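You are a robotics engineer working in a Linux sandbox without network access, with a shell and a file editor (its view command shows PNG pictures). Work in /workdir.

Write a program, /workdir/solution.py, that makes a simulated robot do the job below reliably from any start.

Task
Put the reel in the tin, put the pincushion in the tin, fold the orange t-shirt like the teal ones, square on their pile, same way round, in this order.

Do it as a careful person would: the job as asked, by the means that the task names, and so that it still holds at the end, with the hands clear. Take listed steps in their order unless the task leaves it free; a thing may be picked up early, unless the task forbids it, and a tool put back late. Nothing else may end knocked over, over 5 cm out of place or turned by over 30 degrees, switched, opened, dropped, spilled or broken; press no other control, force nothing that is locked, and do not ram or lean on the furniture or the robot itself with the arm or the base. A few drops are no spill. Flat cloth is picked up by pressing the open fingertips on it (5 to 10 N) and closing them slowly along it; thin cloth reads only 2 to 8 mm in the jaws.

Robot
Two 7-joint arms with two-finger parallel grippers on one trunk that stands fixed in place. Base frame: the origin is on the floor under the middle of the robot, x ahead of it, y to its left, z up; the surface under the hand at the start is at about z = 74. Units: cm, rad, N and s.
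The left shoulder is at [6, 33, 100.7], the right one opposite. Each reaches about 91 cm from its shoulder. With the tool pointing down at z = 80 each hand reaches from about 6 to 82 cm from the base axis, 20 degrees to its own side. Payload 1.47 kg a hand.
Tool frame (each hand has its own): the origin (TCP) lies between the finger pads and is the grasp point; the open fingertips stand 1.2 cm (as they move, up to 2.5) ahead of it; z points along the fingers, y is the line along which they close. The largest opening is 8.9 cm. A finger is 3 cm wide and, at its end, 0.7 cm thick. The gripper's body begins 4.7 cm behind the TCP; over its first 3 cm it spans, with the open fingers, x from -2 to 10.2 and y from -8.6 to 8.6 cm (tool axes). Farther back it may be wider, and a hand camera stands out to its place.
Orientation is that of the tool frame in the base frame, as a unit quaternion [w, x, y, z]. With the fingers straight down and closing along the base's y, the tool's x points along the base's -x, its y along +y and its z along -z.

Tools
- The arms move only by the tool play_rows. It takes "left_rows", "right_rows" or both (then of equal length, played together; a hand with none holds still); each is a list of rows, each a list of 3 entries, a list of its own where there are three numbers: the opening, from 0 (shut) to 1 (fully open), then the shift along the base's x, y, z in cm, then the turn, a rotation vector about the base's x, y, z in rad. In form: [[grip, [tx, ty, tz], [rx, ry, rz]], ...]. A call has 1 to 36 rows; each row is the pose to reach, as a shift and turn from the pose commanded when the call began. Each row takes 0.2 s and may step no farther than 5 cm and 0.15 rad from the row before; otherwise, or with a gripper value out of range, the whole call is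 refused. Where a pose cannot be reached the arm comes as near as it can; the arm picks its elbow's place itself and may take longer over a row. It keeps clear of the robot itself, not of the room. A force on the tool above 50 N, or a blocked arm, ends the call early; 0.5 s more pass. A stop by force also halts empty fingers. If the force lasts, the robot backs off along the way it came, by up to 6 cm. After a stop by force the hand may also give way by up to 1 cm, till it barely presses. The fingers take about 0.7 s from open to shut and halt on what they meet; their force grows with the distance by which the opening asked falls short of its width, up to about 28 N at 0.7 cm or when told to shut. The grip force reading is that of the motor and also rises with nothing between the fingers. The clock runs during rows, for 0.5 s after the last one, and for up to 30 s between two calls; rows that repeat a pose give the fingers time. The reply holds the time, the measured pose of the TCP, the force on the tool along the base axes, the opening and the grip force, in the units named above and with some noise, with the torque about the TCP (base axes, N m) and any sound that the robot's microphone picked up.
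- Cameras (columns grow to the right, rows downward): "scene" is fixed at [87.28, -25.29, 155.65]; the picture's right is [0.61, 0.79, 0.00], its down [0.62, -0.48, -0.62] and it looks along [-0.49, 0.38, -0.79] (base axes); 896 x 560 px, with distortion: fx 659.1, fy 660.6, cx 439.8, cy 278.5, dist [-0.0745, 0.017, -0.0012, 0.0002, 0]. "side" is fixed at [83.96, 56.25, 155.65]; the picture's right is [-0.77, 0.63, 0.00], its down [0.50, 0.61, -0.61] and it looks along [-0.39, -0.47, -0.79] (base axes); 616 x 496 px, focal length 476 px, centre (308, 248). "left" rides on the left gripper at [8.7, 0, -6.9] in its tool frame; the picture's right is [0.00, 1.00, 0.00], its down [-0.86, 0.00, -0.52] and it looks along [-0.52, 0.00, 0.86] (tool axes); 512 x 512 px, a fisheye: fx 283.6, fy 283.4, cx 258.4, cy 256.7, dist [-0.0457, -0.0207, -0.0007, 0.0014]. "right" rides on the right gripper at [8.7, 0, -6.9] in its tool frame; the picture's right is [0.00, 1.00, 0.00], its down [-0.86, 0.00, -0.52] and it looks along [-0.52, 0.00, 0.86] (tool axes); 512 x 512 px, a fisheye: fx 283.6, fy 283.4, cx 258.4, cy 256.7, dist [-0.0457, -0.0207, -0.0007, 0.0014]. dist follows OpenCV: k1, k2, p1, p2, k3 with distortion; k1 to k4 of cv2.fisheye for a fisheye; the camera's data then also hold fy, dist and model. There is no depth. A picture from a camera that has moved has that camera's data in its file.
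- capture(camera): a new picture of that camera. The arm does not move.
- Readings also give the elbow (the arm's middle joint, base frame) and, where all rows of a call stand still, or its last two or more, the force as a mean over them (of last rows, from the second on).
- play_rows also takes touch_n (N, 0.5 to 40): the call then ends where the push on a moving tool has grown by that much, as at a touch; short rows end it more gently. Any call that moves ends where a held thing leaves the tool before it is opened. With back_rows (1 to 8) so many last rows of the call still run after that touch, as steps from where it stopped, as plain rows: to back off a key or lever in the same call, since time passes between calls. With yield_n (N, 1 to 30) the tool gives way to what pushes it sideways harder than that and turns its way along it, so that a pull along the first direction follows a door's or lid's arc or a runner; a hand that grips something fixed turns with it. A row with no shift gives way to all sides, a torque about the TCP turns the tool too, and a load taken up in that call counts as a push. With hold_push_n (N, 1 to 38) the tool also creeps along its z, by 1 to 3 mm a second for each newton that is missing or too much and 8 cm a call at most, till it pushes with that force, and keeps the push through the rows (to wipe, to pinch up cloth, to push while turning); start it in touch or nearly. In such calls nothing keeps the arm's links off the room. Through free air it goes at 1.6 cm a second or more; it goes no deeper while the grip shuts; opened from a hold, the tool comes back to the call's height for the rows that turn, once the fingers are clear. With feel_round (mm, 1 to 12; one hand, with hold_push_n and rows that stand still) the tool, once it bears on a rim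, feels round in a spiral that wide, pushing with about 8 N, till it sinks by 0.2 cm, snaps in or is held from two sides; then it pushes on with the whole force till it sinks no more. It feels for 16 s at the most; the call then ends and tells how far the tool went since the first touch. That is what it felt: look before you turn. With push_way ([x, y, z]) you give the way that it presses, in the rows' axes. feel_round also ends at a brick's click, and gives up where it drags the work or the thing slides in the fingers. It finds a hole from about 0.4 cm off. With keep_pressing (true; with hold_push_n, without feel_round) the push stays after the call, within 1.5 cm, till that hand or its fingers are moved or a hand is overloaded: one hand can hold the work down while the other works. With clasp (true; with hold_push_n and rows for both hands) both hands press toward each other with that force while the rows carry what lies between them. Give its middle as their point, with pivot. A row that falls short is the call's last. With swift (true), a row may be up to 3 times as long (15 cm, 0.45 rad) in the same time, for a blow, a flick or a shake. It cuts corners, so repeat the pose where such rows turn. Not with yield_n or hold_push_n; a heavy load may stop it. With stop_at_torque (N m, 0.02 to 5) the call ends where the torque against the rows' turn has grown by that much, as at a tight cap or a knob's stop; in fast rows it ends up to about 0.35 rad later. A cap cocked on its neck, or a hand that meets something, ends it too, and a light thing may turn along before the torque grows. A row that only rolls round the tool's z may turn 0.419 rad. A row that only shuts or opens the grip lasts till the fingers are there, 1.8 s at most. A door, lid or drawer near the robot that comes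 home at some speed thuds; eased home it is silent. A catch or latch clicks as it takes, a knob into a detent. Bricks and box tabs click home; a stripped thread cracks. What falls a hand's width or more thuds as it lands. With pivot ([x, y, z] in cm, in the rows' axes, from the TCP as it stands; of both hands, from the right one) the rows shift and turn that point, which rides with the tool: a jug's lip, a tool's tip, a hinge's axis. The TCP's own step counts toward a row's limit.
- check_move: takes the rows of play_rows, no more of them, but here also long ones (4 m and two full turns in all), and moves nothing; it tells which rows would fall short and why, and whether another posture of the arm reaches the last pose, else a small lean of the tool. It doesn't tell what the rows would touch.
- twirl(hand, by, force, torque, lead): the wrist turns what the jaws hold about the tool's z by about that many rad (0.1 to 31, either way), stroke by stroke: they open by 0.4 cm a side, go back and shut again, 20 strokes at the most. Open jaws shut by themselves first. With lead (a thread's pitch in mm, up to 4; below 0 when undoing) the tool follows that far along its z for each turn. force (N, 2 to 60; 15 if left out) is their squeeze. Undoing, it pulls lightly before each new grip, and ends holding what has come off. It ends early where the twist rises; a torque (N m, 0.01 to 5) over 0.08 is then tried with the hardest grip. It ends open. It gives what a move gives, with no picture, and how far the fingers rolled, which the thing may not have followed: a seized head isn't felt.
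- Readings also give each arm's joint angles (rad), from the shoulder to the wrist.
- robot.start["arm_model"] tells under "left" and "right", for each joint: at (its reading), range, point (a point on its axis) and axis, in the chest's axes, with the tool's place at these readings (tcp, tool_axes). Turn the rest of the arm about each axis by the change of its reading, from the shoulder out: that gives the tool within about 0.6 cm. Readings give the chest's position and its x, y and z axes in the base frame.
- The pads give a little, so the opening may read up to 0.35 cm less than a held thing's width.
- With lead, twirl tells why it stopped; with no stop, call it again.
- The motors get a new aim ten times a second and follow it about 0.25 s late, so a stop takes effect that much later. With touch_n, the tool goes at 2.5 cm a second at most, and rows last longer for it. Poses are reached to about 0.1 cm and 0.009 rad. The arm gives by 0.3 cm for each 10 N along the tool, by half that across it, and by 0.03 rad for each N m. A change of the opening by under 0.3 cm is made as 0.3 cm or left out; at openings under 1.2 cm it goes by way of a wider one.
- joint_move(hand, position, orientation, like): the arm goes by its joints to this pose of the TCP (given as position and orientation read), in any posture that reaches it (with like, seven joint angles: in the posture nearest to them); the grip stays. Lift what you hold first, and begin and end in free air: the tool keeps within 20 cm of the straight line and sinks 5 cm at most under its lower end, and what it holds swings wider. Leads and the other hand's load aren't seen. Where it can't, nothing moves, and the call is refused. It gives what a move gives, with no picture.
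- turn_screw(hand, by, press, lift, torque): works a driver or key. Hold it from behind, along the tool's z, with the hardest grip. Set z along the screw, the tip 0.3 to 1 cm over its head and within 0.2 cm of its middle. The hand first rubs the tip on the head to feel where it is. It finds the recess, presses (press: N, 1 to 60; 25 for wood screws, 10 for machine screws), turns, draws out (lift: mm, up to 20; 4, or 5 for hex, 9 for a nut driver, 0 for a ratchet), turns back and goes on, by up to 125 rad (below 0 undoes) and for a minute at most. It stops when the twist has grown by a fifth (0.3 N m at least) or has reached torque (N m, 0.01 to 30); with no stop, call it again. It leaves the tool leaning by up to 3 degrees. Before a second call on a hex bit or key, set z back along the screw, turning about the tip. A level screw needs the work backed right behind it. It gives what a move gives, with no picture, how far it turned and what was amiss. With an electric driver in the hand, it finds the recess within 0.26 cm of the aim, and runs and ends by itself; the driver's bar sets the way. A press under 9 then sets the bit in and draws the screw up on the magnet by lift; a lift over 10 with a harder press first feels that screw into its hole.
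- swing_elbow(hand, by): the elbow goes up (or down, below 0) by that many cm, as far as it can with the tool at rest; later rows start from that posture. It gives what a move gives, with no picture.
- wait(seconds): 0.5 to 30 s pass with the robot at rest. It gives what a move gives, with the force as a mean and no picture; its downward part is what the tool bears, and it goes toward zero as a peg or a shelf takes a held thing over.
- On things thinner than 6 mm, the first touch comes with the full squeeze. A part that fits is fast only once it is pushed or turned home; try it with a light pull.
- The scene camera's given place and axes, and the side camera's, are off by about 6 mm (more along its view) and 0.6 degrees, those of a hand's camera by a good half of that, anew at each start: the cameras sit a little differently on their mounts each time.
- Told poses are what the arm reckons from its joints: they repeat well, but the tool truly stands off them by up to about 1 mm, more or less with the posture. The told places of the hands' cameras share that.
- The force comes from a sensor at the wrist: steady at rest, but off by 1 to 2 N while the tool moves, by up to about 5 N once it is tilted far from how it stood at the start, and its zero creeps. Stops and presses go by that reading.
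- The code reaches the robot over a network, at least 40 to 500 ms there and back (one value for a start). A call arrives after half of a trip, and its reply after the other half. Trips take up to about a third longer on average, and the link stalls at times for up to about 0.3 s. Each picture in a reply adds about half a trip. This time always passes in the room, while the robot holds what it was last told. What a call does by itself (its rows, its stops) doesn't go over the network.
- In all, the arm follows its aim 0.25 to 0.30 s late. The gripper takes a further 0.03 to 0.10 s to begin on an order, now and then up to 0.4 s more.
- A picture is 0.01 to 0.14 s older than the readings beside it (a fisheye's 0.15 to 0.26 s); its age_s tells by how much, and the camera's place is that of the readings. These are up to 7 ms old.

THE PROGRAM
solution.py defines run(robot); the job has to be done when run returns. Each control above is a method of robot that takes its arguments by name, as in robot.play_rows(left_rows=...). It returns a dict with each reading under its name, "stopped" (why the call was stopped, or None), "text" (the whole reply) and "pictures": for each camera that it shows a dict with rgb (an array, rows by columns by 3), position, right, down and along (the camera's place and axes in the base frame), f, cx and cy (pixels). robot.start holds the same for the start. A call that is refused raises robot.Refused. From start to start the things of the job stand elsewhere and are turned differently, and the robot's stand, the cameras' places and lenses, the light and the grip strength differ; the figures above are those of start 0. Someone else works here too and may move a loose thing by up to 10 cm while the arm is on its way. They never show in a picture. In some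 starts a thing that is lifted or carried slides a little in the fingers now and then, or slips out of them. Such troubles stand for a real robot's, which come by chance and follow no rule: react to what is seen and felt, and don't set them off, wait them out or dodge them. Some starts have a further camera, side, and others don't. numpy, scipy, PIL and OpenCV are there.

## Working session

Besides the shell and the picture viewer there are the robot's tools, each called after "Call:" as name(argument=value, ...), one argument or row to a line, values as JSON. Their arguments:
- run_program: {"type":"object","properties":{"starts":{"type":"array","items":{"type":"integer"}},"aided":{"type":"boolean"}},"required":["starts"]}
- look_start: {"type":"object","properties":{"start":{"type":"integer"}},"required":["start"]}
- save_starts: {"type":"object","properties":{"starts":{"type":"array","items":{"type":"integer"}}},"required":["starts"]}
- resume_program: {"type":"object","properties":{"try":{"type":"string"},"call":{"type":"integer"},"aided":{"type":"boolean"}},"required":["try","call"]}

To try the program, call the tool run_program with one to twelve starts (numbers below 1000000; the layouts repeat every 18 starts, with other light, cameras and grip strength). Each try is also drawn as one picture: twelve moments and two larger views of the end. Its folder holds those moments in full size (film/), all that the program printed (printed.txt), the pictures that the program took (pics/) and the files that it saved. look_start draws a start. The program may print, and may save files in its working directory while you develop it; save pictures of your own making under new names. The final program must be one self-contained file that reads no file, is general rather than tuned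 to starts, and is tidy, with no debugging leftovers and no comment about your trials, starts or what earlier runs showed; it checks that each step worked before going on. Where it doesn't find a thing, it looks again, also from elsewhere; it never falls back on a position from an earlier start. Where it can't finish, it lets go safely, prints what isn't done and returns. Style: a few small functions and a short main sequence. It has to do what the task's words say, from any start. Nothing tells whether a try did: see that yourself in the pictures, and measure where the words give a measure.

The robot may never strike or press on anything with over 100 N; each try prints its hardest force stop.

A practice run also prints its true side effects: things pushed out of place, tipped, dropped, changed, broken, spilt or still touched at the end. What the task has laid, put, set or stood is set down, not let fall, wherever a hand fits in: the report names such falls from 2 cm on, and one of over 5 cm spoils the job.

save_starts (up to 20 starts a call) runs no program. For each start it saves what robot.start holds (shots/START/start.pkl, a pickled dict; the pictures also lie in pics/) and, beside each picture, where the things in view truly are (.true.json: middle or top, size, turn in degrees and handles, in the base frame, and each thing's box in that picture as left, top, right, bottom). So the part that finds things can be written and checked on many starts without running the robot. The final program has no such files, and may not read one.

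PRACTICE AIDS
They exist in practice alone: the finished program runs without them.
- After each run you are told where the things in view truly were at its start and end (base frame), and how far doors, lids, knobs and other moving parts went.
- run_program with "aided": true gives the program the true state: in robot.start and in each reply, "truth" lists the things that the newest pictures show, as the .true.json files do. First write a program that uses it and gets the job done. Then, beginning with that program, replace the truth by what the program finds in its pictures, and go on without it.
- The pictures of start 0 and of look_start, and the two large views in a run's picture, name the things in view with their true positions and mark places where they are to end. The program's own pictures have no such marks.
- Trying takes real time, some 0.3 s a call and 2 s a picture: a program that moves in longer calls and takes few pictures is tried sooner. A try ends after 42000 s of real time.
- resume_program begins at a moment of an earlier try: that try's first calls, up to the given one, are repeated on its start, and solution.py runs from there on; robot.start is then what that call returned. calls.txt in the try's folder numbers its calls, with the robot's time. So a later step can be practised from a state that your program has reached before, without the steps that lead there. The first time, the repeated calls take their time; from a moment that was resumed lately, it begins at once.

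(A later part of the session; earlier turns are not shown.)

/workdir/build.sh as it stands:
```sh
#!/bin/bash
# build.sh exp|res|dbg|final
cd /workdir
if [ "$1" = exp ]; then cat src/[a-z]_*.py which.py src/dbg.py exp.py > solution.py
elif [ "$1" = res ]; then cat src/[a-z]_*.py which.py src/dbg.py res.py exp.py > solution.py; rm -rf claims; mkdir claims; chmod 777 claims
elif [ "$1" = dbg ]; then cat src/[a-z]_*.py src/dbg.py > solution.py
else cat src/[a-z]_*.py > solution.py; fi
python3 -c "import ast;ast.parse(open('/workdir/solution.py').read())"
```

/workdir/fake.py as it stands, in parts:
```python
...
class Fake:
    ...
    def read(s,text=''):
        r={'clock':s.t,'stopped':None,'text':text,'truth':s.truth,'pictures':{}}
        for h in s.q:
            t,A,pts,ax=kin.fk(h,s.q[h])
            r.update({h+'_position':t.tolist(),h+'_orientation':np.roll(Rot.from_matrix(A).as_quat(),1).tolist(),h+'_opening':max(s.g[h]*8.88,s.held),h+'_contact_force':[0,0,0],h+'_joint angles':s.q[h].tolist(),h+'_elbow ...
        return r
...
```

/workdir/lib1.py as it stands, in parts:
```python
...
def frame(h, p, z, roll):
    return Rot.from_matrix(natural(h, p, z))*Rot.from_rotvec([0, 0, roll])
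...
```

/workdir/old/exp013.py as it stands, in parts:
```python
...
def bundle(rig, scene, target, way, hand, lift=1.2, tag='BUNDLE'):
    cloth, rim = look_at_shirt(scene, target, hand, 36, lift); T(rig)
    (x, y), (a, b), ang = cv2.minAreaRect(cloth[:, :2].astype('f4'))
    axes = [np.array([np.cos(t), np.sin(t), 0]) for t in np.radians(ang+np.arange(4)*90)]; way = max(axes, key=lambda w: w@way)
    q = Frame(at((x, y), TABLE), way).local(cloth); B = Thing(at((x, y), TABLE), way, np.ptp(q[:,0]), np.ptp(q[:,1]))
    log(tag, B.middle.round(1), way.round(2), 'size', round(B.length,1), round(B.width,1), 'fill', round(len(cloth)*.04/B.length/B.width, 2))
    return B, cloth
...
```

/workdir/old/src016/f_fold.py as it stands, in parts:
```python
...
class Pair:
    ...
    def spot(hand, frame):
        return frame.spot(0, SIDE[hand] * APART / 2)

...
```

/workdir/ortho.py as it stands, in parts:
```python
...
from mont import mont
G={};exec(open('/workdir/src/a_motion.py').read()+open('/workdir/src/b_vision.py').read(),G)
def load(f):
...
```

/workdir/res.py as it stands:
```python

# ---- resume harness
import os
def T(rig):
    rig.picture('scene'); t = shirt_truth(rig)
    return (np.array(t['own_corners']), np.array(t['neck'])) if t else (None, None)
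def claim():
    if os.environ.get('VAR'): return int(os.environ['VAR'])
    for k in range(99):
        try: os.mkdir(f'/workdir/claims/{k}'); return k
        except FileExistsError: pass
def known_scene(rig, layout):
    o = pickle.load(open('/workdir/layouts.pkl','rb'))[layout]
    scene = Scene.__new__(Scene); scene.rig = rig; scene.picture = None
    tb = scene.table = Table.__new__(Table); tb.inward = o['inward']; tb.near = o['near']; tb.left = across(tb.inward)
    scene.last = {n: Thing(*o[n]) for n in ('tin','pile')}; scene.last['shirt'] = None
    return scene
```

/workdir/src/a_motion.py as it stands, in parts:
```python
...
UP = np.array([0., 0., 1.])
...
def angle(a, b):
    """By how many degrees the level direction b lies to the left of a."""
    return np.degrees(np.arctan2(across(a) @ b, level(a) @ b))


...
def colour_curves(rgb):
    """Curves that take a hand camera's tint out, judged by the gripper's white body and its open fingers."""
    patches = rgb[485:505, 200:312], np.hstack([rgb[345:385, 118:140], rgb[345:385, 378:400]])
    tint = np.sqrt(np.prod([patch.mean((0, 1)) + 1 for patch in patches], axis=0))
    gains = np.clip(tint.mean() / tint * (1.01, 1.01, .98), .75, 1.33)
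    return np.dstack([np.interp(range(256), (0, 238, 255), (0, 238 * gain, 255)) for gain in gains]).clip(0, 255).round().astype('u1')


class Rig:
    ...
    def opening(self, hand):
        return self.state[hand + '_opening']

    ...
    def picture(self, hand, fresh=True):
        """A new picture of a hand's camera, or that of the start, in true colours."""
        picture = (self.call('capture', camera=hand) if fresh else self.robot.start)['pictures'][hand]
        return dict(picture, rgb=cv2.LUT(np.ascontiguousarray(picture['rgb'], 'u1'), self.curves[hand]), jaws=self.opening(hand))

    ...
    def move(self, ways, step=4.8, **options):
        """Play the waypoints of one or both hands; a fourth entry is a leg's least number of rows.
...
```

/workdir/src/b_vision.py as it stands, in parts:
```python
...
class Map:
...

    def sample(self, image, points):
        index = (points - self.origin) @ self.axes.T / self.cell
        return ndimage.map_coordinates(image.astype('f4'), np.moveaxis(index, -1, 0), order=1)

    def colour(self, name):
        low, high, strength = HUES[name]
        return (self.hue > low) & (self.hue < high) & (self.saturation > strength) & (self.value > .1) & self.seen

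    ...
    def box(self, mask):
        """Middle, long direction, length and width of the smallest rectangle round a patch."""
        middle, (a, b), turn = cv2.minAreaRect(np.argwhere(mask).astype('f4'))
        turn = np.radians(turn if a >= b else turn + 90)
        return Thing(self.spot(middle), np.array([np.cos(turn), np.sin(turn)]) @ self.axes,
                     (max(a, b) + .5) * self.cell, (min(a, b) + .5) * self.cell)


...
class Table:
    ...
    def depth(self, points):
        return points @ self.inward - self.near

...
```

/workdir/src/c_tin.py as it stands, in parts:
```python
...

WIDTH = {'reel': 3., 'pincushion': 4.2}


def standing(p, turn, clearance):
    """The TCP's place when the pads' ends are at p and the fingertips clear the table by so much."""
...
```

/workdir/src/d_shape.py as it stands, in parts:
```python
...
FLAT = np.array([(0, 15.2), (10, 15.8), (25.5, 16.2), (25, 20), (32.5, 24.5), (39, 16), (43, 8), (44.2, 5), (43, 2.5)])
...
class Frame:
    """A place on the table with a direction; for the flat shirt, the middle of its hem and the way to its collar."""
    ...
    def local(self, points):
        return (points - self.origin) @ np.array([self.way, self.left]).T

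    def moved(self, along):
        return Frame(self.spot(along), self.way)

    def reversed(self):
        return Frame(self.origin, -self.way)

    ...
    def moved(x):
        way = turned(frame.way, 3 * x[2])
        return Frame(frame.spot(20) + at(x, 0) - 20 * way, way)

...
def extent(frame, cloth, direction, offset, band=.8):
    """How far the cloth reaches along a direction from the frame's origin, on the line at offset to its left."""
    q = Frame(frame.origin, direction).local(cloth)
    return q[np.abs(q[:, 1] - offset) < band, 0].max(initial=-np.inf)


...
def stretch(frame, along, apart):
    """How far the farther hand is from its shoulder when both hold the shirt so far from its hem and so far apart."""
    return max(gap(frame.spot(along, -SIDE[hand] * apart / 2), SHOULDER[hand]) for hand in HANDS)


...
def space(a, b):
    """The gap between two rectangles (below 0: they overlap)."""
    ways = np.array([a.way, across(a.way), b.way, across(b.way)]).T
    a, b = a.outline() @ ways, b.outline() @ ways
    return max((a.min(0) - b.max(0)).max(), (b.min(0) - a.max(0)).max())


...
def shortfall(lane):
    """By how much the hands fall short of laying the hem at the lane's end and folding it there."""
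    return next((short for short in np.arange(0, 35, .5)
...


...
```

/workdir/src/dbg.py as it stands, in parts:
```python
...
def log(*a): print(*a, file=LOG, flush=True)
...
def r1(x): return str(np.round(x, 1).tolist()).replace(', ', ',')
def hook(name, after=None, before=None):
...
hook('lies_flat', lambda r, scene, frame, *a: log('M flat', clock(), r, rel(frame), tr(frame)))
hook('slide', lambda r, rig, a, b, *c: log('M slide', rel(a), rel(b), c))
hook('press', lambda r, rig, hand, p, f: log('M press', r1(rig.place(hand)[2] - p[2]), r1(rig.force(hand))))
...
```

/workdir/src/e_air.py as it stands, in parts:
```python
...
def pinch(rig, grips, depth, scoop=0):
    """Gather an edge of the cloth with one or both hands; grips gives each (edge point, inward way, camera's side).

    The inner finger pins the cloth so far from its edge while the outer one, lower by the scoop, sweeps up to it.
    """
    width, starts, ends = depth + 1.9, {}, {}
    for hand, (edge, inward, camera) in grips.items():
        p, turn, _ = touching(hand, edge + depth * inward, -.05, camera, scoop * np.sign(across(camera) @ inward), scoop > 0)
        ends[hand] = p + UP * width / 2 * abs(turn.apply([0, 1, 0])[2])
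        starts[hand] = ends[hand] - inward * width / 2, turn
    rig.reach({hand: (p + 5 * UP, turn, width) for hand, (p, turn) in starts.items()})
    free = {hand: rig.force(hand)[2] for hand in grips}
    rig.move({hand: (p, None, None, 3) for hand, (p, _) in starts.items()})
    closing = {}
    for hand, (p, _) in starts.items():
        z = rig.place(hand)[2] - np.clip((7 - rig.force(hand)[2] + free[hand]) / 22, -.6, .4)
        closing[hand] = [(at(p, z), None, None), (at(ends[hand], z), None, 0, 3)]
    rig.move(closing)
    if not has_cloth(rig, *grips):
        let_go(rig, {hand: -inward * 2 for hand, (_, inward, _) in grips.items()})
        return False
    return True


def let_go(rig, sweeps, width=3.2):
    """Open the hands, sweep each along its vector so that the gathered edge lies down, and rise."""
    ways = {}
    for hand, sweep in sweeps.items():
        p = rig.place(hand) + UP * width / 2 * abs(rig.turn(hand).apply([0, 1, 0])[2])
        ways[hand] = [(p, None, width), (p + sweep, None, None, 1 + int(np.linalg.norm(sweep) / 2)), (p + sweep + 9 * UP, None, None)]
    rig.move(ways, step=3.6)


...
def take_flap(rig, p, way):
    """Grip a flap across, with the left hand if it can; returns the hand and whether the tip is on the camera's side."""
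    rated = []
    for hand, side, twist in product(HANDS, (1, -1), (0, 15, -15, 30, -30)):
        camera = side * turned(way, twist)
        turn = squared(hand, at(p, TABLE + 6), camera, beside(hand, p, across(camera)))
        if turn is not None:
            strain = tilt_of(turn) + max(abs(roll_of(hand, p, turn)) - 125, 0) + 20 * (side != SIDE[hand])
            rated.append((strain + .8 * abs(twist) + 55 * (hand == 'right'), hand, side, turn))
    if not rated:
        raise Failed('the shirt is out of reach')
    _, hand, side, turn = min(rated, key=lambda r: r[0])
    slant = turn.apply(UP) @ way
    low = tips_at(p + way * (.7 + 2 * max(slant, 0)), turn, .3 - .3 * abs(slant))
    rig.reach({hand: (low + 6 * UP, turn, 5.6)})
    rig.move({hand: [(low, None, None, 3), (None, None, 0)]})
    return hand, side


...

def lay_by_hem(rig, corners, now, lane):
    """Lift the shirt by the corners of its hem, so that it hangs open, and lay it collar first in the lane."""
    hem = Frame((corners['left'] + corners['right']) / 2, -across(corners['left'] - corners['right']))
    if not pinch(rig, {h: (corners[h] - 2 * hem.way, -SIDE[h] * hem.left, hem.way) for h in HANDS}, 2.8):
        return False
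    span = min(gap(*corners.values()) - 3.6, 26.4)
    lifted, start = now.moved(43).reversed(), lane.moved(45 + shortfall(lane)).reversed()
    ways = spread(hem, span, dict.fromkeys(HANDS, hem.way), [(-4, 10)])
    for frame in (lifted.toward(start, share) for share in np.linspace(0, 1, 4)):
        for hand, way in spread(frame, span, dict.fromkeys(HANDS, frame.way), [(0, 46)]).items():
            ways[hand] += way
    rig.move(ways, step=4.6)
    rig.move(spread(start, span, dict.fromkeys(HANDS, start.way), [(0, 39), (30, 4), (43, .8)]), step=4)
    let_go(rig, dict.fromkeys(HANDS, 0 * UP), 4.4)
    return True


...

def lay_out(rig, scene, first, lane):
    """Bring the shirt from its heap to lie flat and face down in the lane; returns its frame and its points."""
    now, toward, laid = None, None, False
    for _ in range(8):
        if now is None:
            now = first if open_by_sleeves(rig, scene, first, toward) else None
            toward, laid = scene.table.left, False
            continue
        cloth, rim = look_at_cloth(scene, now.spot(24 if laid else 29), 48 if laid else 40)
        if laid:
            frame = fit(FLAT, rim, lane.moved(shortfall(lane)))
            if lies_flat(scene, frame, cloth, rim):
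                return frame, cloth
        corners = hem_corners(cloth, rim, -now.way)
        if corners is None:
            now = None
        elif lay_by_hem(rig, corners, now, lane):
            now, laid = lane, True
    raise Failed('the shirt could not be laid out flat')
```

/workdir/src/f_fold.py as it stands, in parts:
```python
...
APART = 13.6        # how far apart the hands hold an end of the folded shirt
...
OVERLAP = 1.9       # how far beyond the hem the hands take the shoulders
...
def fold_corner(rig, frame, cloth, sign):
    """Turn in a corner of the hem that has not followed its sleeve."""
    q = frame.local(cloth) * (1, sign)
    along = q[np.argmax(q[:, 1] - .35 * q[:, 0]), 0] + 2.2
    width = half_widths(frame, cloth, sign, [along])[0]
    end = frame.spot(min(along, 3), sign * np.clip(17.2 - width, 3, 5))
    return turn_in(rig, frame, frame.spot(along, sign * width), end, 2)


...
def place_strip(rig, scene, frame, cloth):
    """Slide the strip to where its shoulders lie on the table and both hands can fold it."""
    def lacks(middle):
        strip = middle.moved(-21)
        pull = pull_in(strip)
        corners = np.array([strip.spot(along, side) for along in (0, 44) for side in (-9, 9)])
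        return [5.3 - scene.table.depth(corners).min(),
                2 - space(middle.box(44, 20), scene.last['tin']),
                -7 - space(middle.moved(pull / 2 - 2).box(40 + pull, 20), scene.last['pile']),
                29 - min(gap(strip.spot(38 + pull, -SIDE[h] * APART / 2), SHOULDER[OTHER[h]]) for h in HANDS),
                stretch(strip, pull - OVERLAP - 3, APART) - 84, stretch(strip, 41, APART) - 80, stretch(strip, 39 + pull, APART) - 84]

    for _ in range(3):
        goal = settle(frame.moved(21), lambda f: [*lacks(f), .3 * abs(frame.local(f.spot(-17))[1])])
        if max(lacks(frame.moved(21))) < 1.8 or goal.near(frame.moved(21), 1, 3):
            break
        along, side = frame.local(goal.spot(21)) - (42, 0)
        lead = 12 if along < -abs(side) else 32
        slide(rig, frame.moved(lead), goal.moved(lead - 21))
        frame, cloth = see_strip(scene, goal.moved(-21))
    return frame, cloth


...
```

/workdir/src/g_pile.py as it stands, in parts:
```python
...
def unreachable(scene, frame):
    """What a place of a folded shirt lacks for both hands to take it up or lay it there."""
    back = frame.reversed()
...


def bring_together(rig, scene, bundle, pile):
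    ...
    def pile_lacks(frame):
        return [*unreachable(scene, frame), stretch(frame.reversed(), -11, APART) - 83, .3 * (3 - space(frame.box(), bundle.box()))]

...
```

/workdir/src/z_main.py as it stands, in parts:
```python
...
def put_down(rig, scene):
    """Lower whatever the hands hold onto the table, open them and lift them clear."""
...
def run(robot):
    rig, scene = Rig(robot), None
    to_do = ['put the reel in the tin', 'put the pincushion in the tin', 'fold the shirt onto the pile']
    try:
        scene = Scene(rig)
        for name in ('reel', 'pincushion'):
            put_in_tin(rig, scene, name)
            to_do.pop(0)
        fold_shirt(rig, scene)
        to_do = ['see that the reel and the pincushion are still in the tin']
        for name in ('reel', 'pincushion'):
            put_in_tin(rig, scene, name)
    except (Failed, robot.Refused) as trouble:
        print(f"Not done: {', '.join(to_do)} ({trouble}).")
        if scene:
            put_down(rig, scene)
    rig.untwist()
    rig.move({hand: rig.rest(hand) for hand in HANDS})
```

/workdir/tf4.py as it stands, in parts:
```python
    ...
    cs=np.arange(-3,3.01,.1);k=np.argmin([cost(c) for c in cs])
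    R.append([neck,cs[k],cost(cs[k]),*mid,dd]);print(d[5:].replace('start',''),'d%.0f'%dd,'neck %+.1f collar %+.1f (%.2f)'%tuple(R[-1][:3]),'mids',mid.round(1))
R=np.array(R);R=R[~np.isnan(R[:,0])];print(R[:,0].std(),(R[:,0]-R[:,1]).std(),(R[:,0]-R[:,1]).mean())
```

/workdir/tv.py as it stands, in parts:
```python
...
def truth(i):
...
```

```bash
cd /workdir; python3 - <<'E'
s=open('src/e_air.py').read()
s=s.replace('''    rig.move({hand: (p, None, None, 3) for hand, (p, _) in starts.items()})
''','''    rig.move({hand: [(p + UP, None, None, 2), (p, None, None, 2)] for hand, (p, _) in starts.items()})
''')
s=s.replace('''    rig.move({hand: [(low, None, None, 3), (None, None, 0)]})
''','''    rig.move({hand: [(low + 1.5 * UP, None, None, 2), (low, None, None, 3), (None, None, 0)]})
''')
s=s.replace('''def lay_by_hem(rig, corners, now, lane):
    """Lift the shirt by the corners of its hem, so that it hangs open, and lay it collar first in the lane."""
''','''def lay_by_hem(rig, table, corners, now, lane):
    """Lift the shirt by the corners of its hem, so that it hangs open, and lay it collar first in the lane.

    A collar that comes down on the table, not at its edge, needs a longer pull to draw the shirt smooth.
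    """
''')
s=s.replace('''    lifted, start = now.moved(43).reversed(), lane.moved(45 + shortfall(lane)).reversed()
''','''    pull = 45.5 if table.depth(lane.spot(45)) > 6 else 43
    lifted, start = now.moved(43).reversed(), lane.moved(2 + pull + shortfall(lane)).reversed()
''')
s=s.replace("[(0, 39), (30, 4), (43, .8)]","[(0, 39), (pull - 13, 4), (pull, .8)]")
s=s.replace("lay_by_hem(rig, corners, now, lane):\n            now","lay_by_hem(rig, scene.table, corners, now, lane):\n            now")
s=s.replace('''def lay_out(rig''','''def aim_at_collar(table, frame, cloth):
    """The frame turned about the hem's middle to run through the collar, if that lies smooth on the table."""
    def unlike(middle):
        rest = ends - np.interp(np.abs(sides - middle), FLAT[:4:-1, 1], FLAT[:4:-1, 0])
        return np.std(rest - np.polyval(np.polyfit(sides, rest, 1), sides))

    sides = np.arange(-11, 11.1, .4)
    ends = np.array([extent(frame, cloth, frame.way, side, .25) for side in sides]).clip(0)
    middle = min(np.arange(-3.5, 3.6, .1), key=unlike)
    clear = unlike(middle) < .35 and table.depth(frame.spot(44)) > 3
    return Frame(frame.origin, frame.spot(44, middle) - frame.origin) if clear else frame


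def lay_out(rig''')
s=s.replace('''                return frame, cloth
        corners''','''                return aim_at_collar(scene.table, frame, cloth), cloth
        corners''')
open('src/e_air.py','w').write(s)
s=open('src/f_fold.py').read()
s=s.replace("np.clip(17.2 - width, 3, 5)","np.clip(16.5 - width, 2.6, 4.6)")
open('src/f_fold.py','w').write(s)
s=open('src/dbg.py').read()
s=s.replace("hook('slide', ","hook('aim_at_collar', lambda r, tb, frame, c: log('M aim', r1(angle(frame.way, r.way))))\nhook('slide', ")
open('src/dbg.py','w').write(s)
s=open('tf4.py').read()
s=s.replace("'mids',mid.round(1))","'aim %+.1f'%fr.local(aim_at_collar(tb,fr,cloth).spot(44))[1])")
open('tf4.py','w').write(s)
E
python3 tf4.py '016_*' '017_*' '018_*' '019_*' '023_*' | grep -E 'd2[0-9]|aim .[1-9]'
python3 - <<'E'
import glob,re,pickle,json,numpy as np,sys
sys.path.insert(0,'/workdir')
from tv import truth
for d in sorted(glob.glob('/workdir/runs/023_start*')):
    T=truth(int(d.split('start')[1])%18);t=open(d+'/log.txt').read().split('\n');out=[]
    for i,l in enumerate(t):
        m=re.match(r'M pick (\w+) (\w+) (.*)',l)
        if m:
            P=eval(re.search(r' [LR](\[[^\]]*\])',[x for x in t[:i] if x.startswith('#') and 'play_' in x][-2]).group(1))
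            out.append((m.group(1),round(float(np.hypot(*(np.array(P)-T[m.group(1)]['centre'])[:2])),1),m.group(3)[:4]))
    print(d[-2:],out,sorted(set(x[:70] for x in t if 'TEXT' in x and 'touch' not in x and 'stops so far' not in x))[:4])
E
```

```text
016_2 d26 neck +0.3 collar -0.1 (0.25) aim -0.1
016_4 d22 neck +0.1 collar +0.1 (0.34) aim +0.0
017_20 d26 neck -0.4 collar -0.4 (0.36) aim +0.0
017_22 d23 neck -0.2 collar -0.2 (0.15) aim -0.2
017_29 d26 neck -0.6 collar -0.6 (0.29) aim -0.6
018_38 d27 neck -1.3 collar -1.1 (0.16) aim -1.2
018_40 d22 neck -0.3 collar +0.2 (0.32) aim +0.2
019_56 d26 neck -0.2 collar -0.5 (0.27) aim -0.5
019_58 d25 neck -0.0 collar -0.1 (0.30) aim -0.1
019_65 d26 neck -0.5 collar -0.5 (0.21) aim -0.5
023_74 d26 neck +nan collar -2.1 (0.21) aim -2.1
74 [('reel', 0.3, '(3.0'), ('pincushion', 0.4, '(4.2')] ['   TEXT ["stopped in row 4 (right hand): the force on the tool changed', '   TEXT ["stopped in row 5 (right hand): the force on the tool changed', '   TEXT ["stopped in row 6 (right hand): the force on the tool changed', "   TEXT ['right hand out of reach, approached as far as the arm can: r"]
77 [('reel', 0.1, '(3.0'), ('pincushion', 0.1, '(4.2')] ['   TEXT ["stopped in row 4 (left hand): the force on the tool changed ', '   TEXT ["stopped in row 6 (left hand): the force on the tool changed ', '   TEXT ["stopped in row 6 (right hand): the force on the tool changed', "   TEXT ['left hand out of reach, approached as far as the arm can: ro"]
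78 [('reel', 0.1, '(3.0'), ('pincushion', 0.3, '(4.2')] ['   TEXT ["stopped in row 4 (left hand): the force on the tool changed ', '   TEXT ["stopped in row 4 (right hand): the force on the tool changed', '   TEXT ["stopped in row 6 (right hand): the force on the tool changed', "   TEXT ['left hand out of reach, approached as far as the arm can: ro"]
79 [('reel', 0.5, '(3.0'), ('pincushion', 0.5, '(4.2')] ['   TEXT ["stopped in row 4 (left hand): the force on the tool changed ', '   TEXT ["stopped in row 5 (right hand): the force on the tool changed', '   TEXT ["stopped in row 6 (right hand): the force on the tool changed']
80 [('reel', 0.3, '(3.0'), ('pincushion', 0.4, '(4.2')] ['   TEXT ["stopped in row 4 (left hand): the force on the tool changed ', '   TEXT ["stopped in row 6 (right hand): the force on the tool changed']
81 [('reel', 0.5, '(3.0'), ('pincushion', 0.3, '(4.2')] ['   TEXT ["stopped in row 4 (left hand): the force on the tool changed ', '   TEXT ["stopped in row 5 (right hand): the force on the tool changed', '   TEXT ["stopped in row 6 (right hand): the force on the tool changed', "   TEXT ['left hand out of reach, approached as far as the arm can: ro"]
82 [('reel', 0.4, '(3.0'), ('pincushion', 0.4, '(4.2')] ['   TEXT ["stopped in row 4 (left hand): the force on the tool changed ', '   TEXT ["stopped in row 6 (left hand): the force on the tool changed ', '   TEXT ["stopped in row 6 (right hand): the force on the tool changed', "   TEXT ['left hand out of reach, approached as far as the arm can: ro"]
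84 [('reel', 0.1, '(3.0'), ('pincushion', 0.1, '(4.2')] ['   TEXT ["stopped in row 4 (left hand): the force on the tool changed ', '   TEXT ["stopped in row 5 (left hand): the force on the tool changed ', '   TEXT ["stopped in row 6 (right hand): the force on the tool changed', "   TEXT ['left hand out of reach, approached as far as the arm can: ro"]
86 [('reel', 0.2, '(4.4'), ('pincushion', 0.4, '(4.2')] ['   TEXT ["stopped in row 4 (left hand): the force on the tool changed ', '   TEXT ["stopped in row 5 (left hand): the force on the tool changed ', '   TEXT ["stopped in row 6 (right hand): the force on the tool changed', "   TEXT ['left hand out of reach, approached as far as the arm can: ro"]
87 [('reel', 0.1, '(3.0'), ('pincushion', 0.3, '(4.2')] ['   TEXT ["stopped in row 4 (left hand): the force on the tool changed ', '   TEXT ["stopped in row 5 (right hand): the force on the tool changed', '   TEXT ["stopped in row 6 (left hand): the force on the tool changed ', '   TEXT ["stopped in row 6 (right hand): the force on the tool changed']
88 [('reel', 0.2, '(3.0'), ('pincushion', 0.5, '(4.2')] ['   TEXT ["stopped in row 4 (left hand): the force on the tool changed ', '   TEXT ["stopped in row 6 (right hand): the force on the tool changed', "   TEXT ['left hand out of reach, approached as far as the arm can: ro"]
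89 [('reel', 0.4, '(3.0'), ('pincushion', 0.6, '(4.2')] ['   TEXT ["stopped in row 4 (left hand): the force on the tool changed ', '   TEXT ["stopped in row 6 (left hand): the force on the tool changed ', '   TEXT ["stopped in row 6 (right hand): the force on the tool changed', "   TEXT ['left hand out of reach, approached as far as the arm can: ro"]
```

```bash
cd /workdir; for d in runs/023_start*; do grep -B1 'out of reach' $d/log.txt | grep -v '^--' | sed -E 's/ F\[[^]]*\]//g; s/ r=[0-9]+//; s/ e=-?[0-9]+//g; s/ o=[0-9.]+//g; s/out of reach, approached as far as the arm can//' | paste - - | sed -E 's/ t=.*TEXT//' | cut -c1-230 | sed "s/^/${d: -2} /"; done
```

```text
74 #139 swing 0 ['raise_elbow:277', 'pinch:1018'] ['right hand : row 1']
77 #95 swing 0 ['raise_elbow:277', 'pinch:1018'] ['right hand : row 1']
77 #149 swing 0 ['raise_elbow:277', 'pinch:1018'] ['right hand : row 1']
77 #156 swing 0 ['raise_elbow:277', 'look_at_cloth:816'] ['left hand : row 1']
78 #80 swing 0 ['raise_elbow:277', 'look_at_cloth:816'] ['left hand : row 1']
80 #107 swing 0 ['raise_elbow:277', 'pinch:1018'] ['right hand : row 1', 'stops so far: 1, the hardest at 50 N']
80 #159 swing 0 ['raise_elbow:277', 'pinch:1018'] ['right hand : row 1', 'stops so far: 1, the hardest at 50 N']
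80 #166 swing 0 ['raise_elbow:277', 'look_at_cloth:816'] ['left hand : row 1', 'stops so far: 1, the hardest at 50 N']
81 #96 swing 0 ['raise_elbow:277', 'pinch:1018'] ['left hand : row 1']
82 #102 swing 0 ['raise_elbow:277', 'pinch:1018'] ['right hand : row 1']
82 #115 swing 0 ['raise_elbow:277', 'pinch:1018'] ['left hand : row 1']
82 #131 swing 0 ['raise_elbow:277', 'pinch:1018'] ['right hand : row 1']
82 #162 swing 0 ['raise_elbow:277', 'look_at_cloth:816'] ['left hand : row 1']
84 #100 swing 0 ['raise_elbow:277', 'pinch:1018'] ['left hand : row 1']
84 #156 swing 0 ['raise_elbow:277', 'look_at_cloth:816'] ['left hand : row 1']
86 #102 swing 0 ['raise_elbow:277', 'pinch:1018'] ['right hand : row 1']
86 #115 swing 0 ['raise_elbow:277', 'pinch:1018'] ['left hand : row 1']
86 #132 swing 0 ['raise_elbow:277', 'pinch:1018'] ['right hand : row 1']
86 #157 swing 0 ['raise_elbow:277', 'pinch:1018'] ['right hand : row 1']
86 #164 swing 0 ['raise_elbow:277', 'look_at_cloth:816'] ['left hand : row 1']
87 #95 swing 0 ['raise_elbow:277', 'pinch:1018'] ['right hand : row 1']
87 #147 swing 0 ['raise_elbow:277', 'pinch:1018'] ['right hand : row 1']
87 #154 swing 0 ['raise_elbow:277', 'look_at_cloth:816'] ['left hand : row 1']
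88 #150 swing 0 ['raise_elbow:277', 'pinch:1018'] ['left hand : row 1']
89 #95 swing 0 ['raise_elbow:277', 'pinch:1018'] ['right hand : row 1']
89 #108 swing 0 ['raise_elbow:277', 'pinch:1018'] ['left hand : row 1']
89 #136 swing 0 ['raise_elbow:277', 'slide:881'] ['right hand : row 1']
89 #149 swing 0 ['raise_elbow:277', 'pinch:1018'] ['right hand : row 1']
89 #156 swing 0 ['raise_elbow:277', 'look_at_cloth:816'] ['left hand : row 1']
```

```bash
cd /workdir; python3 - <<'E'
s=open('src/z_main.py').read()
s=s.replace('''    except (Failed, robot.Refused) as trouble:
        print(f"Not done: {', '.join(to_do)} ({trouble}).")
        if scene:
            put_down(rig, scene)
''','''    except (Failed, robot.Refused, ValueError, ArithmeticError) as trouble:
        print(f"Not done: {', '.join(to_do)} ({trouble}).")
        if scene:
            with suppress(Failed, robot.Refused):
                put_down(rig, scene)
''')
open('src/z_main.py','w').write(s)
s=open('src/b_vision.py').read()
a=s.index('    def sample(');b=s.index('    def colour(')
if 'sample(' not in s[:a]+s[b:]+''.join(open('src/'+f).read() for f in ('c_tin.py','d_shape.py','e_air.py','f_fold.py','g_pile.py')): s=s[:a]+s[b:]
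open('src/b_vision.py','w').write(s)
E
./build.sh final; python3 - <<'E'
import ast,re,collections
src=open('/workdir/solution.py').read();t=ast.parse(src)
names=collections.Counter(re.findall(r'\w+',src))
for n in ast.walk(t):
    if isinstance(n,(ast.FunctionDef,ast.ClassDef)) and names[n.name]<2: print('unused',n.name)
    if isinstance(n,ast.FunctionDef):
        used={x.id for x in ast.walk(n) if isinstance(x,ast.Name) and isinstance(x.ctx,ast.Load)}
        for a in n.args.args:
            if a.arg not in used and a.arg!='self': print('arg',n.name,a.arg)
        for x in ast.walk(n):
            if isinstance(x,ast.Name) and isinstance(x.ctx,ast.Store) and x.id not in used and x.id!='_': print('var',n.name,x.id)
for n in t.body:
    if isinstance(n,ast.Assign) and names[n.targets[0].id]<2: print('const',n.targets[0].id)
print(len(src.split('\n')),max(map(len,src.split('\n'))),[i+1 for i,l in enumerate(src.split('\n')) if len(l)>128], 'blank3',len(re.findall(r'\n\n\n\n',src)))
print([ (m.start(), src[m.end():m.end()+30]) for m in re.finditer(r'[^\n]\n\n# ---',src)])
E
./build.sh dbg; python3 dry.py $(seq 0 17) 2>&1 | grep -E '^==|!!|Error|Traceback|Not done|  t ' | grep -v 'q7 2.[78]' | grep -v 'arms 1 L5 R3' | cut -c1-170 | tr '\n' ' ' | sed 's/==/\n==/g'
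```

```text
const WIDTH
1569 134 [221, 253, 1033, 1393, 1454] blank3 1
[(14728, '------------------------------')]

== 0 Traceback (most recent call last): TypeError: laid() takes 5 positional arguments but 6 were given 
```

```bash
cd /workdir; python3 - <<'E'
s=open('src/c_tin.py').read()
s=s.replace("WIDTH = {'reel': 3., 'pincushion': 4.2}\n\n\n","").rstrip('\n')+'\n'
open('src/c_tin.py','w').write(s)
s=open('src/b_vision.py').read()
open('src/b_vision.py','w').write('\n'+s)
s=open('src/a_motion.py').read()
s=s.replace("    return np.dstack([np.interp(range(256), (0, 238, 255), (0, 238 * gain, 255)) for gain in gains]).clip(0, 255).round().astype('u1')",
"    curves = [np.interp(range(256), (0, 238, 255), (0, 238 * gain, 255)) for gain in gains]\n    return np.dstack(curves).clip(0, 255).round().astype('u1')")
s=s.replace("        return dict(picture, rgb=cv2.LUT(np.ascontiguousarray(picture['rgb'], 'u1'), self.curves[hand]), jaws=self.opening(hand))",
"        rgb = cv2.LUT(np.ascontiguousarray(picture['rgb'], 'u1'), self.curves[hand])\n        return dict(picture, rgb=rgb, jaws=self.opening(hand))")
open('src/a_motion.py','w').write(s)
s=open('src/e_air.py').read()
s=s.replace("        ways[hand] = [(p, None, width), (p + sweep, None, None, 1 + int(np.linalg.norm(sweep) / 2)), (p + sweep + 9 * UP, None, None)]",
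"        rows = 1 + int(np.linalg.norm(sweep) / 2)\n        ways[hand] = [(p, None, width), (p + sweep, None, None, rows), (p + sweep + 9 * UP, None, None)]")
open('src/e_air.py','w').write(s)
s=open('src/f_fold.py').read()
s=s.replace("stretch(strip, pull - OVERLAP - 3, APART) - 84, stretch(strip, 41, APART) - 80, stretch(strip, 39 + pull, APART) - 84]",
"stretch(strip, pull - OVERLAP - 3, APART) - 84,\n                stretch(strip, 41, APART) - 80,\n                stretch(strip, 39 + pull, APART) - 84]")
open('src/f_fold.py','w').write(s)
s=open('src/g_pile.py').read()
s=s.replace("        return [*unreachable(scene, frame), stretch(frame.reversed(), -11, APART) - 83, .3 * (3 - space(frame.box(), bundle.box()))]",
"        crowding = 3 - space(frame.box(), bundle.box())\n        return [*unreachable(scene, frame), stretch(frame.reversed(), -11, APART) - 83, .3 * crowding]")
open('src/g_pile.py','w').write(s)
E
grep -n "laid\|lay_by_hem" dry.py
```

```text
50:    def laid(r,rig,corners,now,lane): S['f']=Frame(lane.spot(G['shortfall'](lane)+.6,.5),G['turned'](lane.way,2));S['half']=[F,F]
51:    wrap('lay_by_hem',laid)
```

```bash
cd /workdir; sed -i 's/def laid(r,rig,corners/def laid(r,rig,table,corners/' dry.py; ./build.sh dbg; python3 dry.py $(seq 0 17) 2>&1 | grep -E '^==|!!|Error|Traceback|Not done|  t ' | grep -v 'q7 2.[78]' | grep -v 'arms 1 L5 R3' | cut -c1-170 | tr '\n' ' ' | sed 's/==/\n==/g'; echo; V=1 python3 dry.py 2 4 11 2>&1 | grep lay_by_hem | cut -c1-260; grep lay_by_hem log.txt | sed -E 's/ F\[[^]]*\]//g' | cut -c1-250
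```

```text
== 0   t 194 
== 1   t 190 
== 2   t 249 
== 3   t 218 
== 4   t 249 
== 5   t 216 
== 6   t 212 
== 7   t 208 
== 8   t 218 
== 9   t 215 
== 10   t 212 
== 11   t 249 
== 12   t 206 
== 13   t 167 
== 14   t 221 
== 15   t 213 
== 16   t 216 
== 17   t 217 
```

```bash
cd /workdir; for l in 2 4; do V=1 python3 dry.py $l 2>&1 | grep -E "lay_by_hem" | sed -E 's/ F\[[^]]*\]//g' | cut -c1-250 | tail -5; done; sed -n 1,20p dry.py | cut -c1-200; tail -12 dry.py | cut -c1-220
```

```text
import sys,os,pickle,numpy as np
sys.path.insert(0,'/workdir');D=f'/tmp/dry{os.getpid()%1 if not os.environ.get("D") else os.environ["D"]}';os.makedirs(D,exist_ok=True);os.chdir(D)
from fake import Fake
import json,glob
L=pickle.load(open('/workdir/layouts.pkl','rb'))
src=open('/workdir/solution.py').read();V=os.environ.get('V')
for i in map(int,sys.argv[1:]):
    G={};exec(compile(src,'solution.py','exec'),G);o=L[i];R=Fake(i);Frame=G['Frame'];at=G['at']
    tb=G['Table'].__new__(G['Table']);tb.inward=o['inward'];tb.near=o['near'];tb.left=G['across'](tb.inward);G['Table']=lambda p:tb
    things={n:G['Thing'](*o[n]) for n in('tin','pile')};G['put_in_tin']=lambda *a:None
    if things['pile'].way@tb.inward<0: things['pile'].way=-things['pile'].way
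    sh=[t for f in glob.glob(f'/workdir/shots/{i}/pics/*.true.json') for t in json.load(open(f))['things'] if t['name'].startswith('orange')][0]
    things['shirt']=G['Thing'](np.array(sh['centre']),tb.inward,20,20)
    import copy
    def find(s,n,hand=None):
        for k in things: s.last[k]=s.last.get(k) or copy.deepcopy(things[k])
        s.last[n]=copy.deepcopy(things[n]);s.view(things[n].middle,40,hand);return s.last[n]
    G['Scene'].find=find;G['see']=lambda n,*a,**k:copy.deepcopy(things.get(n))
    S={'f':None,'poly':np.array(sh['corners']),'half':None,'z':.5}
    def wrap(name,after=None,before=None):
    def acr(r,rig,frame,cloth): print('  across',rel(frame),'pull',round(G['pull_in'](frame)),rel(r));S['f']=r;S['half']=[B,B];S['z']=1.2
    wrap('fold_across',acr)
    def drawn(r,rig,frame,cloth,pile): S['f']=Frame(pile.spot(*S.get('off',(0,0))),pile.way);S['z']=5.4;print('  lay',rel(frame),rel(pile),'space',round(G['space'](frame.box(),pile.box()),1),'radii',[round(G['stretch'](f
    wrap('lay_on_pile',drawn)
    if os.environ.get('S'): wrap('settle',lambda r,f,lacks:print('    settle',rel(f),np.round(lacks(f),1),'->',rel(r),np.round(lacks(r),1)))
    print('==',i)
    G['run'](R);G['LOG'].flush();print('  t',round(R.t))
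    prev=''
    for l in open('log.txt'):
        if '!!' in l: print('   ',prev[:62].split('t=')[0],l.strip()[5:170])
        elif l[0]!='#' and 'TEXT' not in l and V: print('    ',l.strip())
        prev=l
```

```bash
cd /workdir; for l in 2 4; do python3 dry.py $l >/dev/null; grep -E "lay_by_hem" /tmp/dry0/log.txt | sed -E 's/ F\[[^]]*\]//g' | cut -c1-250 | tail -3; done; rm -rf old/src020; cp -r src old/src024
```

```text
#42 play_ 29 ['lay_by_hem:1213', 'lay_out:1258'] t=84.2 r=1 L[38.0,-44.3,121.2] o=0.3 e=11 q=[1.2,0.7,0.0,1.1,0.2,-0.2,1.8] R[57.9,-63.7,122.5] o=0.3 e=-40 q=[-0.5,0.3,-0.1,1.0,0.0,1.5,-1.4]
#43 play_ 19 ['lay_by_hem:1214', 'lay_out:1258'] t=88.5 r=1 L[68.7,-12.2,77.3] o=0.3 e=16 q=[0.7,1.1,-0.1,1.0,0.1,0.7,1.4] R[87.6,-30.4,77.4] o=0.3 e=-32 q=[0.0,1.2,0.0,1.1,-0.0,0.3,-0.8]
#44 play_ 5 ['let_go:1034', 'lay_by_hem:1215'] t=90.0 r=1 L[68.7,-12.2,87.1] o=4.4 e=17 q=[0.7,1.0,-0.1,1.0,0.1,0.8,1.4] R[87.6,-30.4,87.3] o=4.4 e=-32 q=[0.0,1.0,0.0,1.1,-0.0,0.4,-0.8]
#42 play_ 26 ['lay_by_hem:1213', 'lay_out:1258'] t=83.8 r=1 L[37.4,-44.2,121.4] o=0.3 e=12 q=[1.2,0.7,-0.0,1.2,0.2,-0.1,1.8] R[57.5,-66.0,122.5] o=0.3 e=-41 q=[-0.5,0.3,-0.0,1.0,0.0,1.5,-1.4]
#43 play_ 18 ['lay_by_hem:1214', 'lay_out:1258'] t=87.9 r=1 L[69.6,-14.6,77.3] o=0.3 e=15 q=[0.7,1.1,-0.1,1.0,0.1,0.5,1.4] R[88.1,-33.4,77.3] o=0.3 e=-33 q=[-0.0,1.2,0.0,1.0,-0.0,0.2,-0.8]
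#44 play_ 5 ['let_go:1034', 'lay_by_hem:1215'] t=89.4 r=1 L[69.6,-14.6,87.3] o=4.4 e=16 q=[0.7,1.0,-0.1,1.0,0.1,0.7,1.4] R[88.1,-33.4,87.3] o=4.4 e=-33 q=[-0.0,1.0,0.0,1.1,-0.0,0.4,-0.8]
```

```bash
cd /workdir && ls runs | tail -20 && wc -l solution.py && cat build.sh
```

```text
019_start58
019_start59
019_start61
019_start62
019_start64
019_start65
019_start67
019_start69
023_start74
023_start77
023_start78
023_start79
023_start80
023_start81
023_start82
023_start84
023_start86
023_start87
023_start88
023_start89
1662 solution.py
#!/bin/bash
# build.sh exp|res|dbg|final
cd /workdir
if [ "$1" = exp ]; then cat src/[a-z]_*.py which.py src/dbg.py exp.py > solution.py
elif [ "$1" = res ]; then cat src/[a-z]_*.py which.py src/dbg.py res.py exp.py > solution.py; rm -rf claims; mkdir claims; chmod 777 claims
elif [ "$1" = dbg ]; then cat src/[a-z]_*.py src/dbg.py > solution.py
else cat src/[a-z]_*.py > solution.py; fi
python3 -c "import ast;ast.parse(open('/workdir/solution.py').read())"
```

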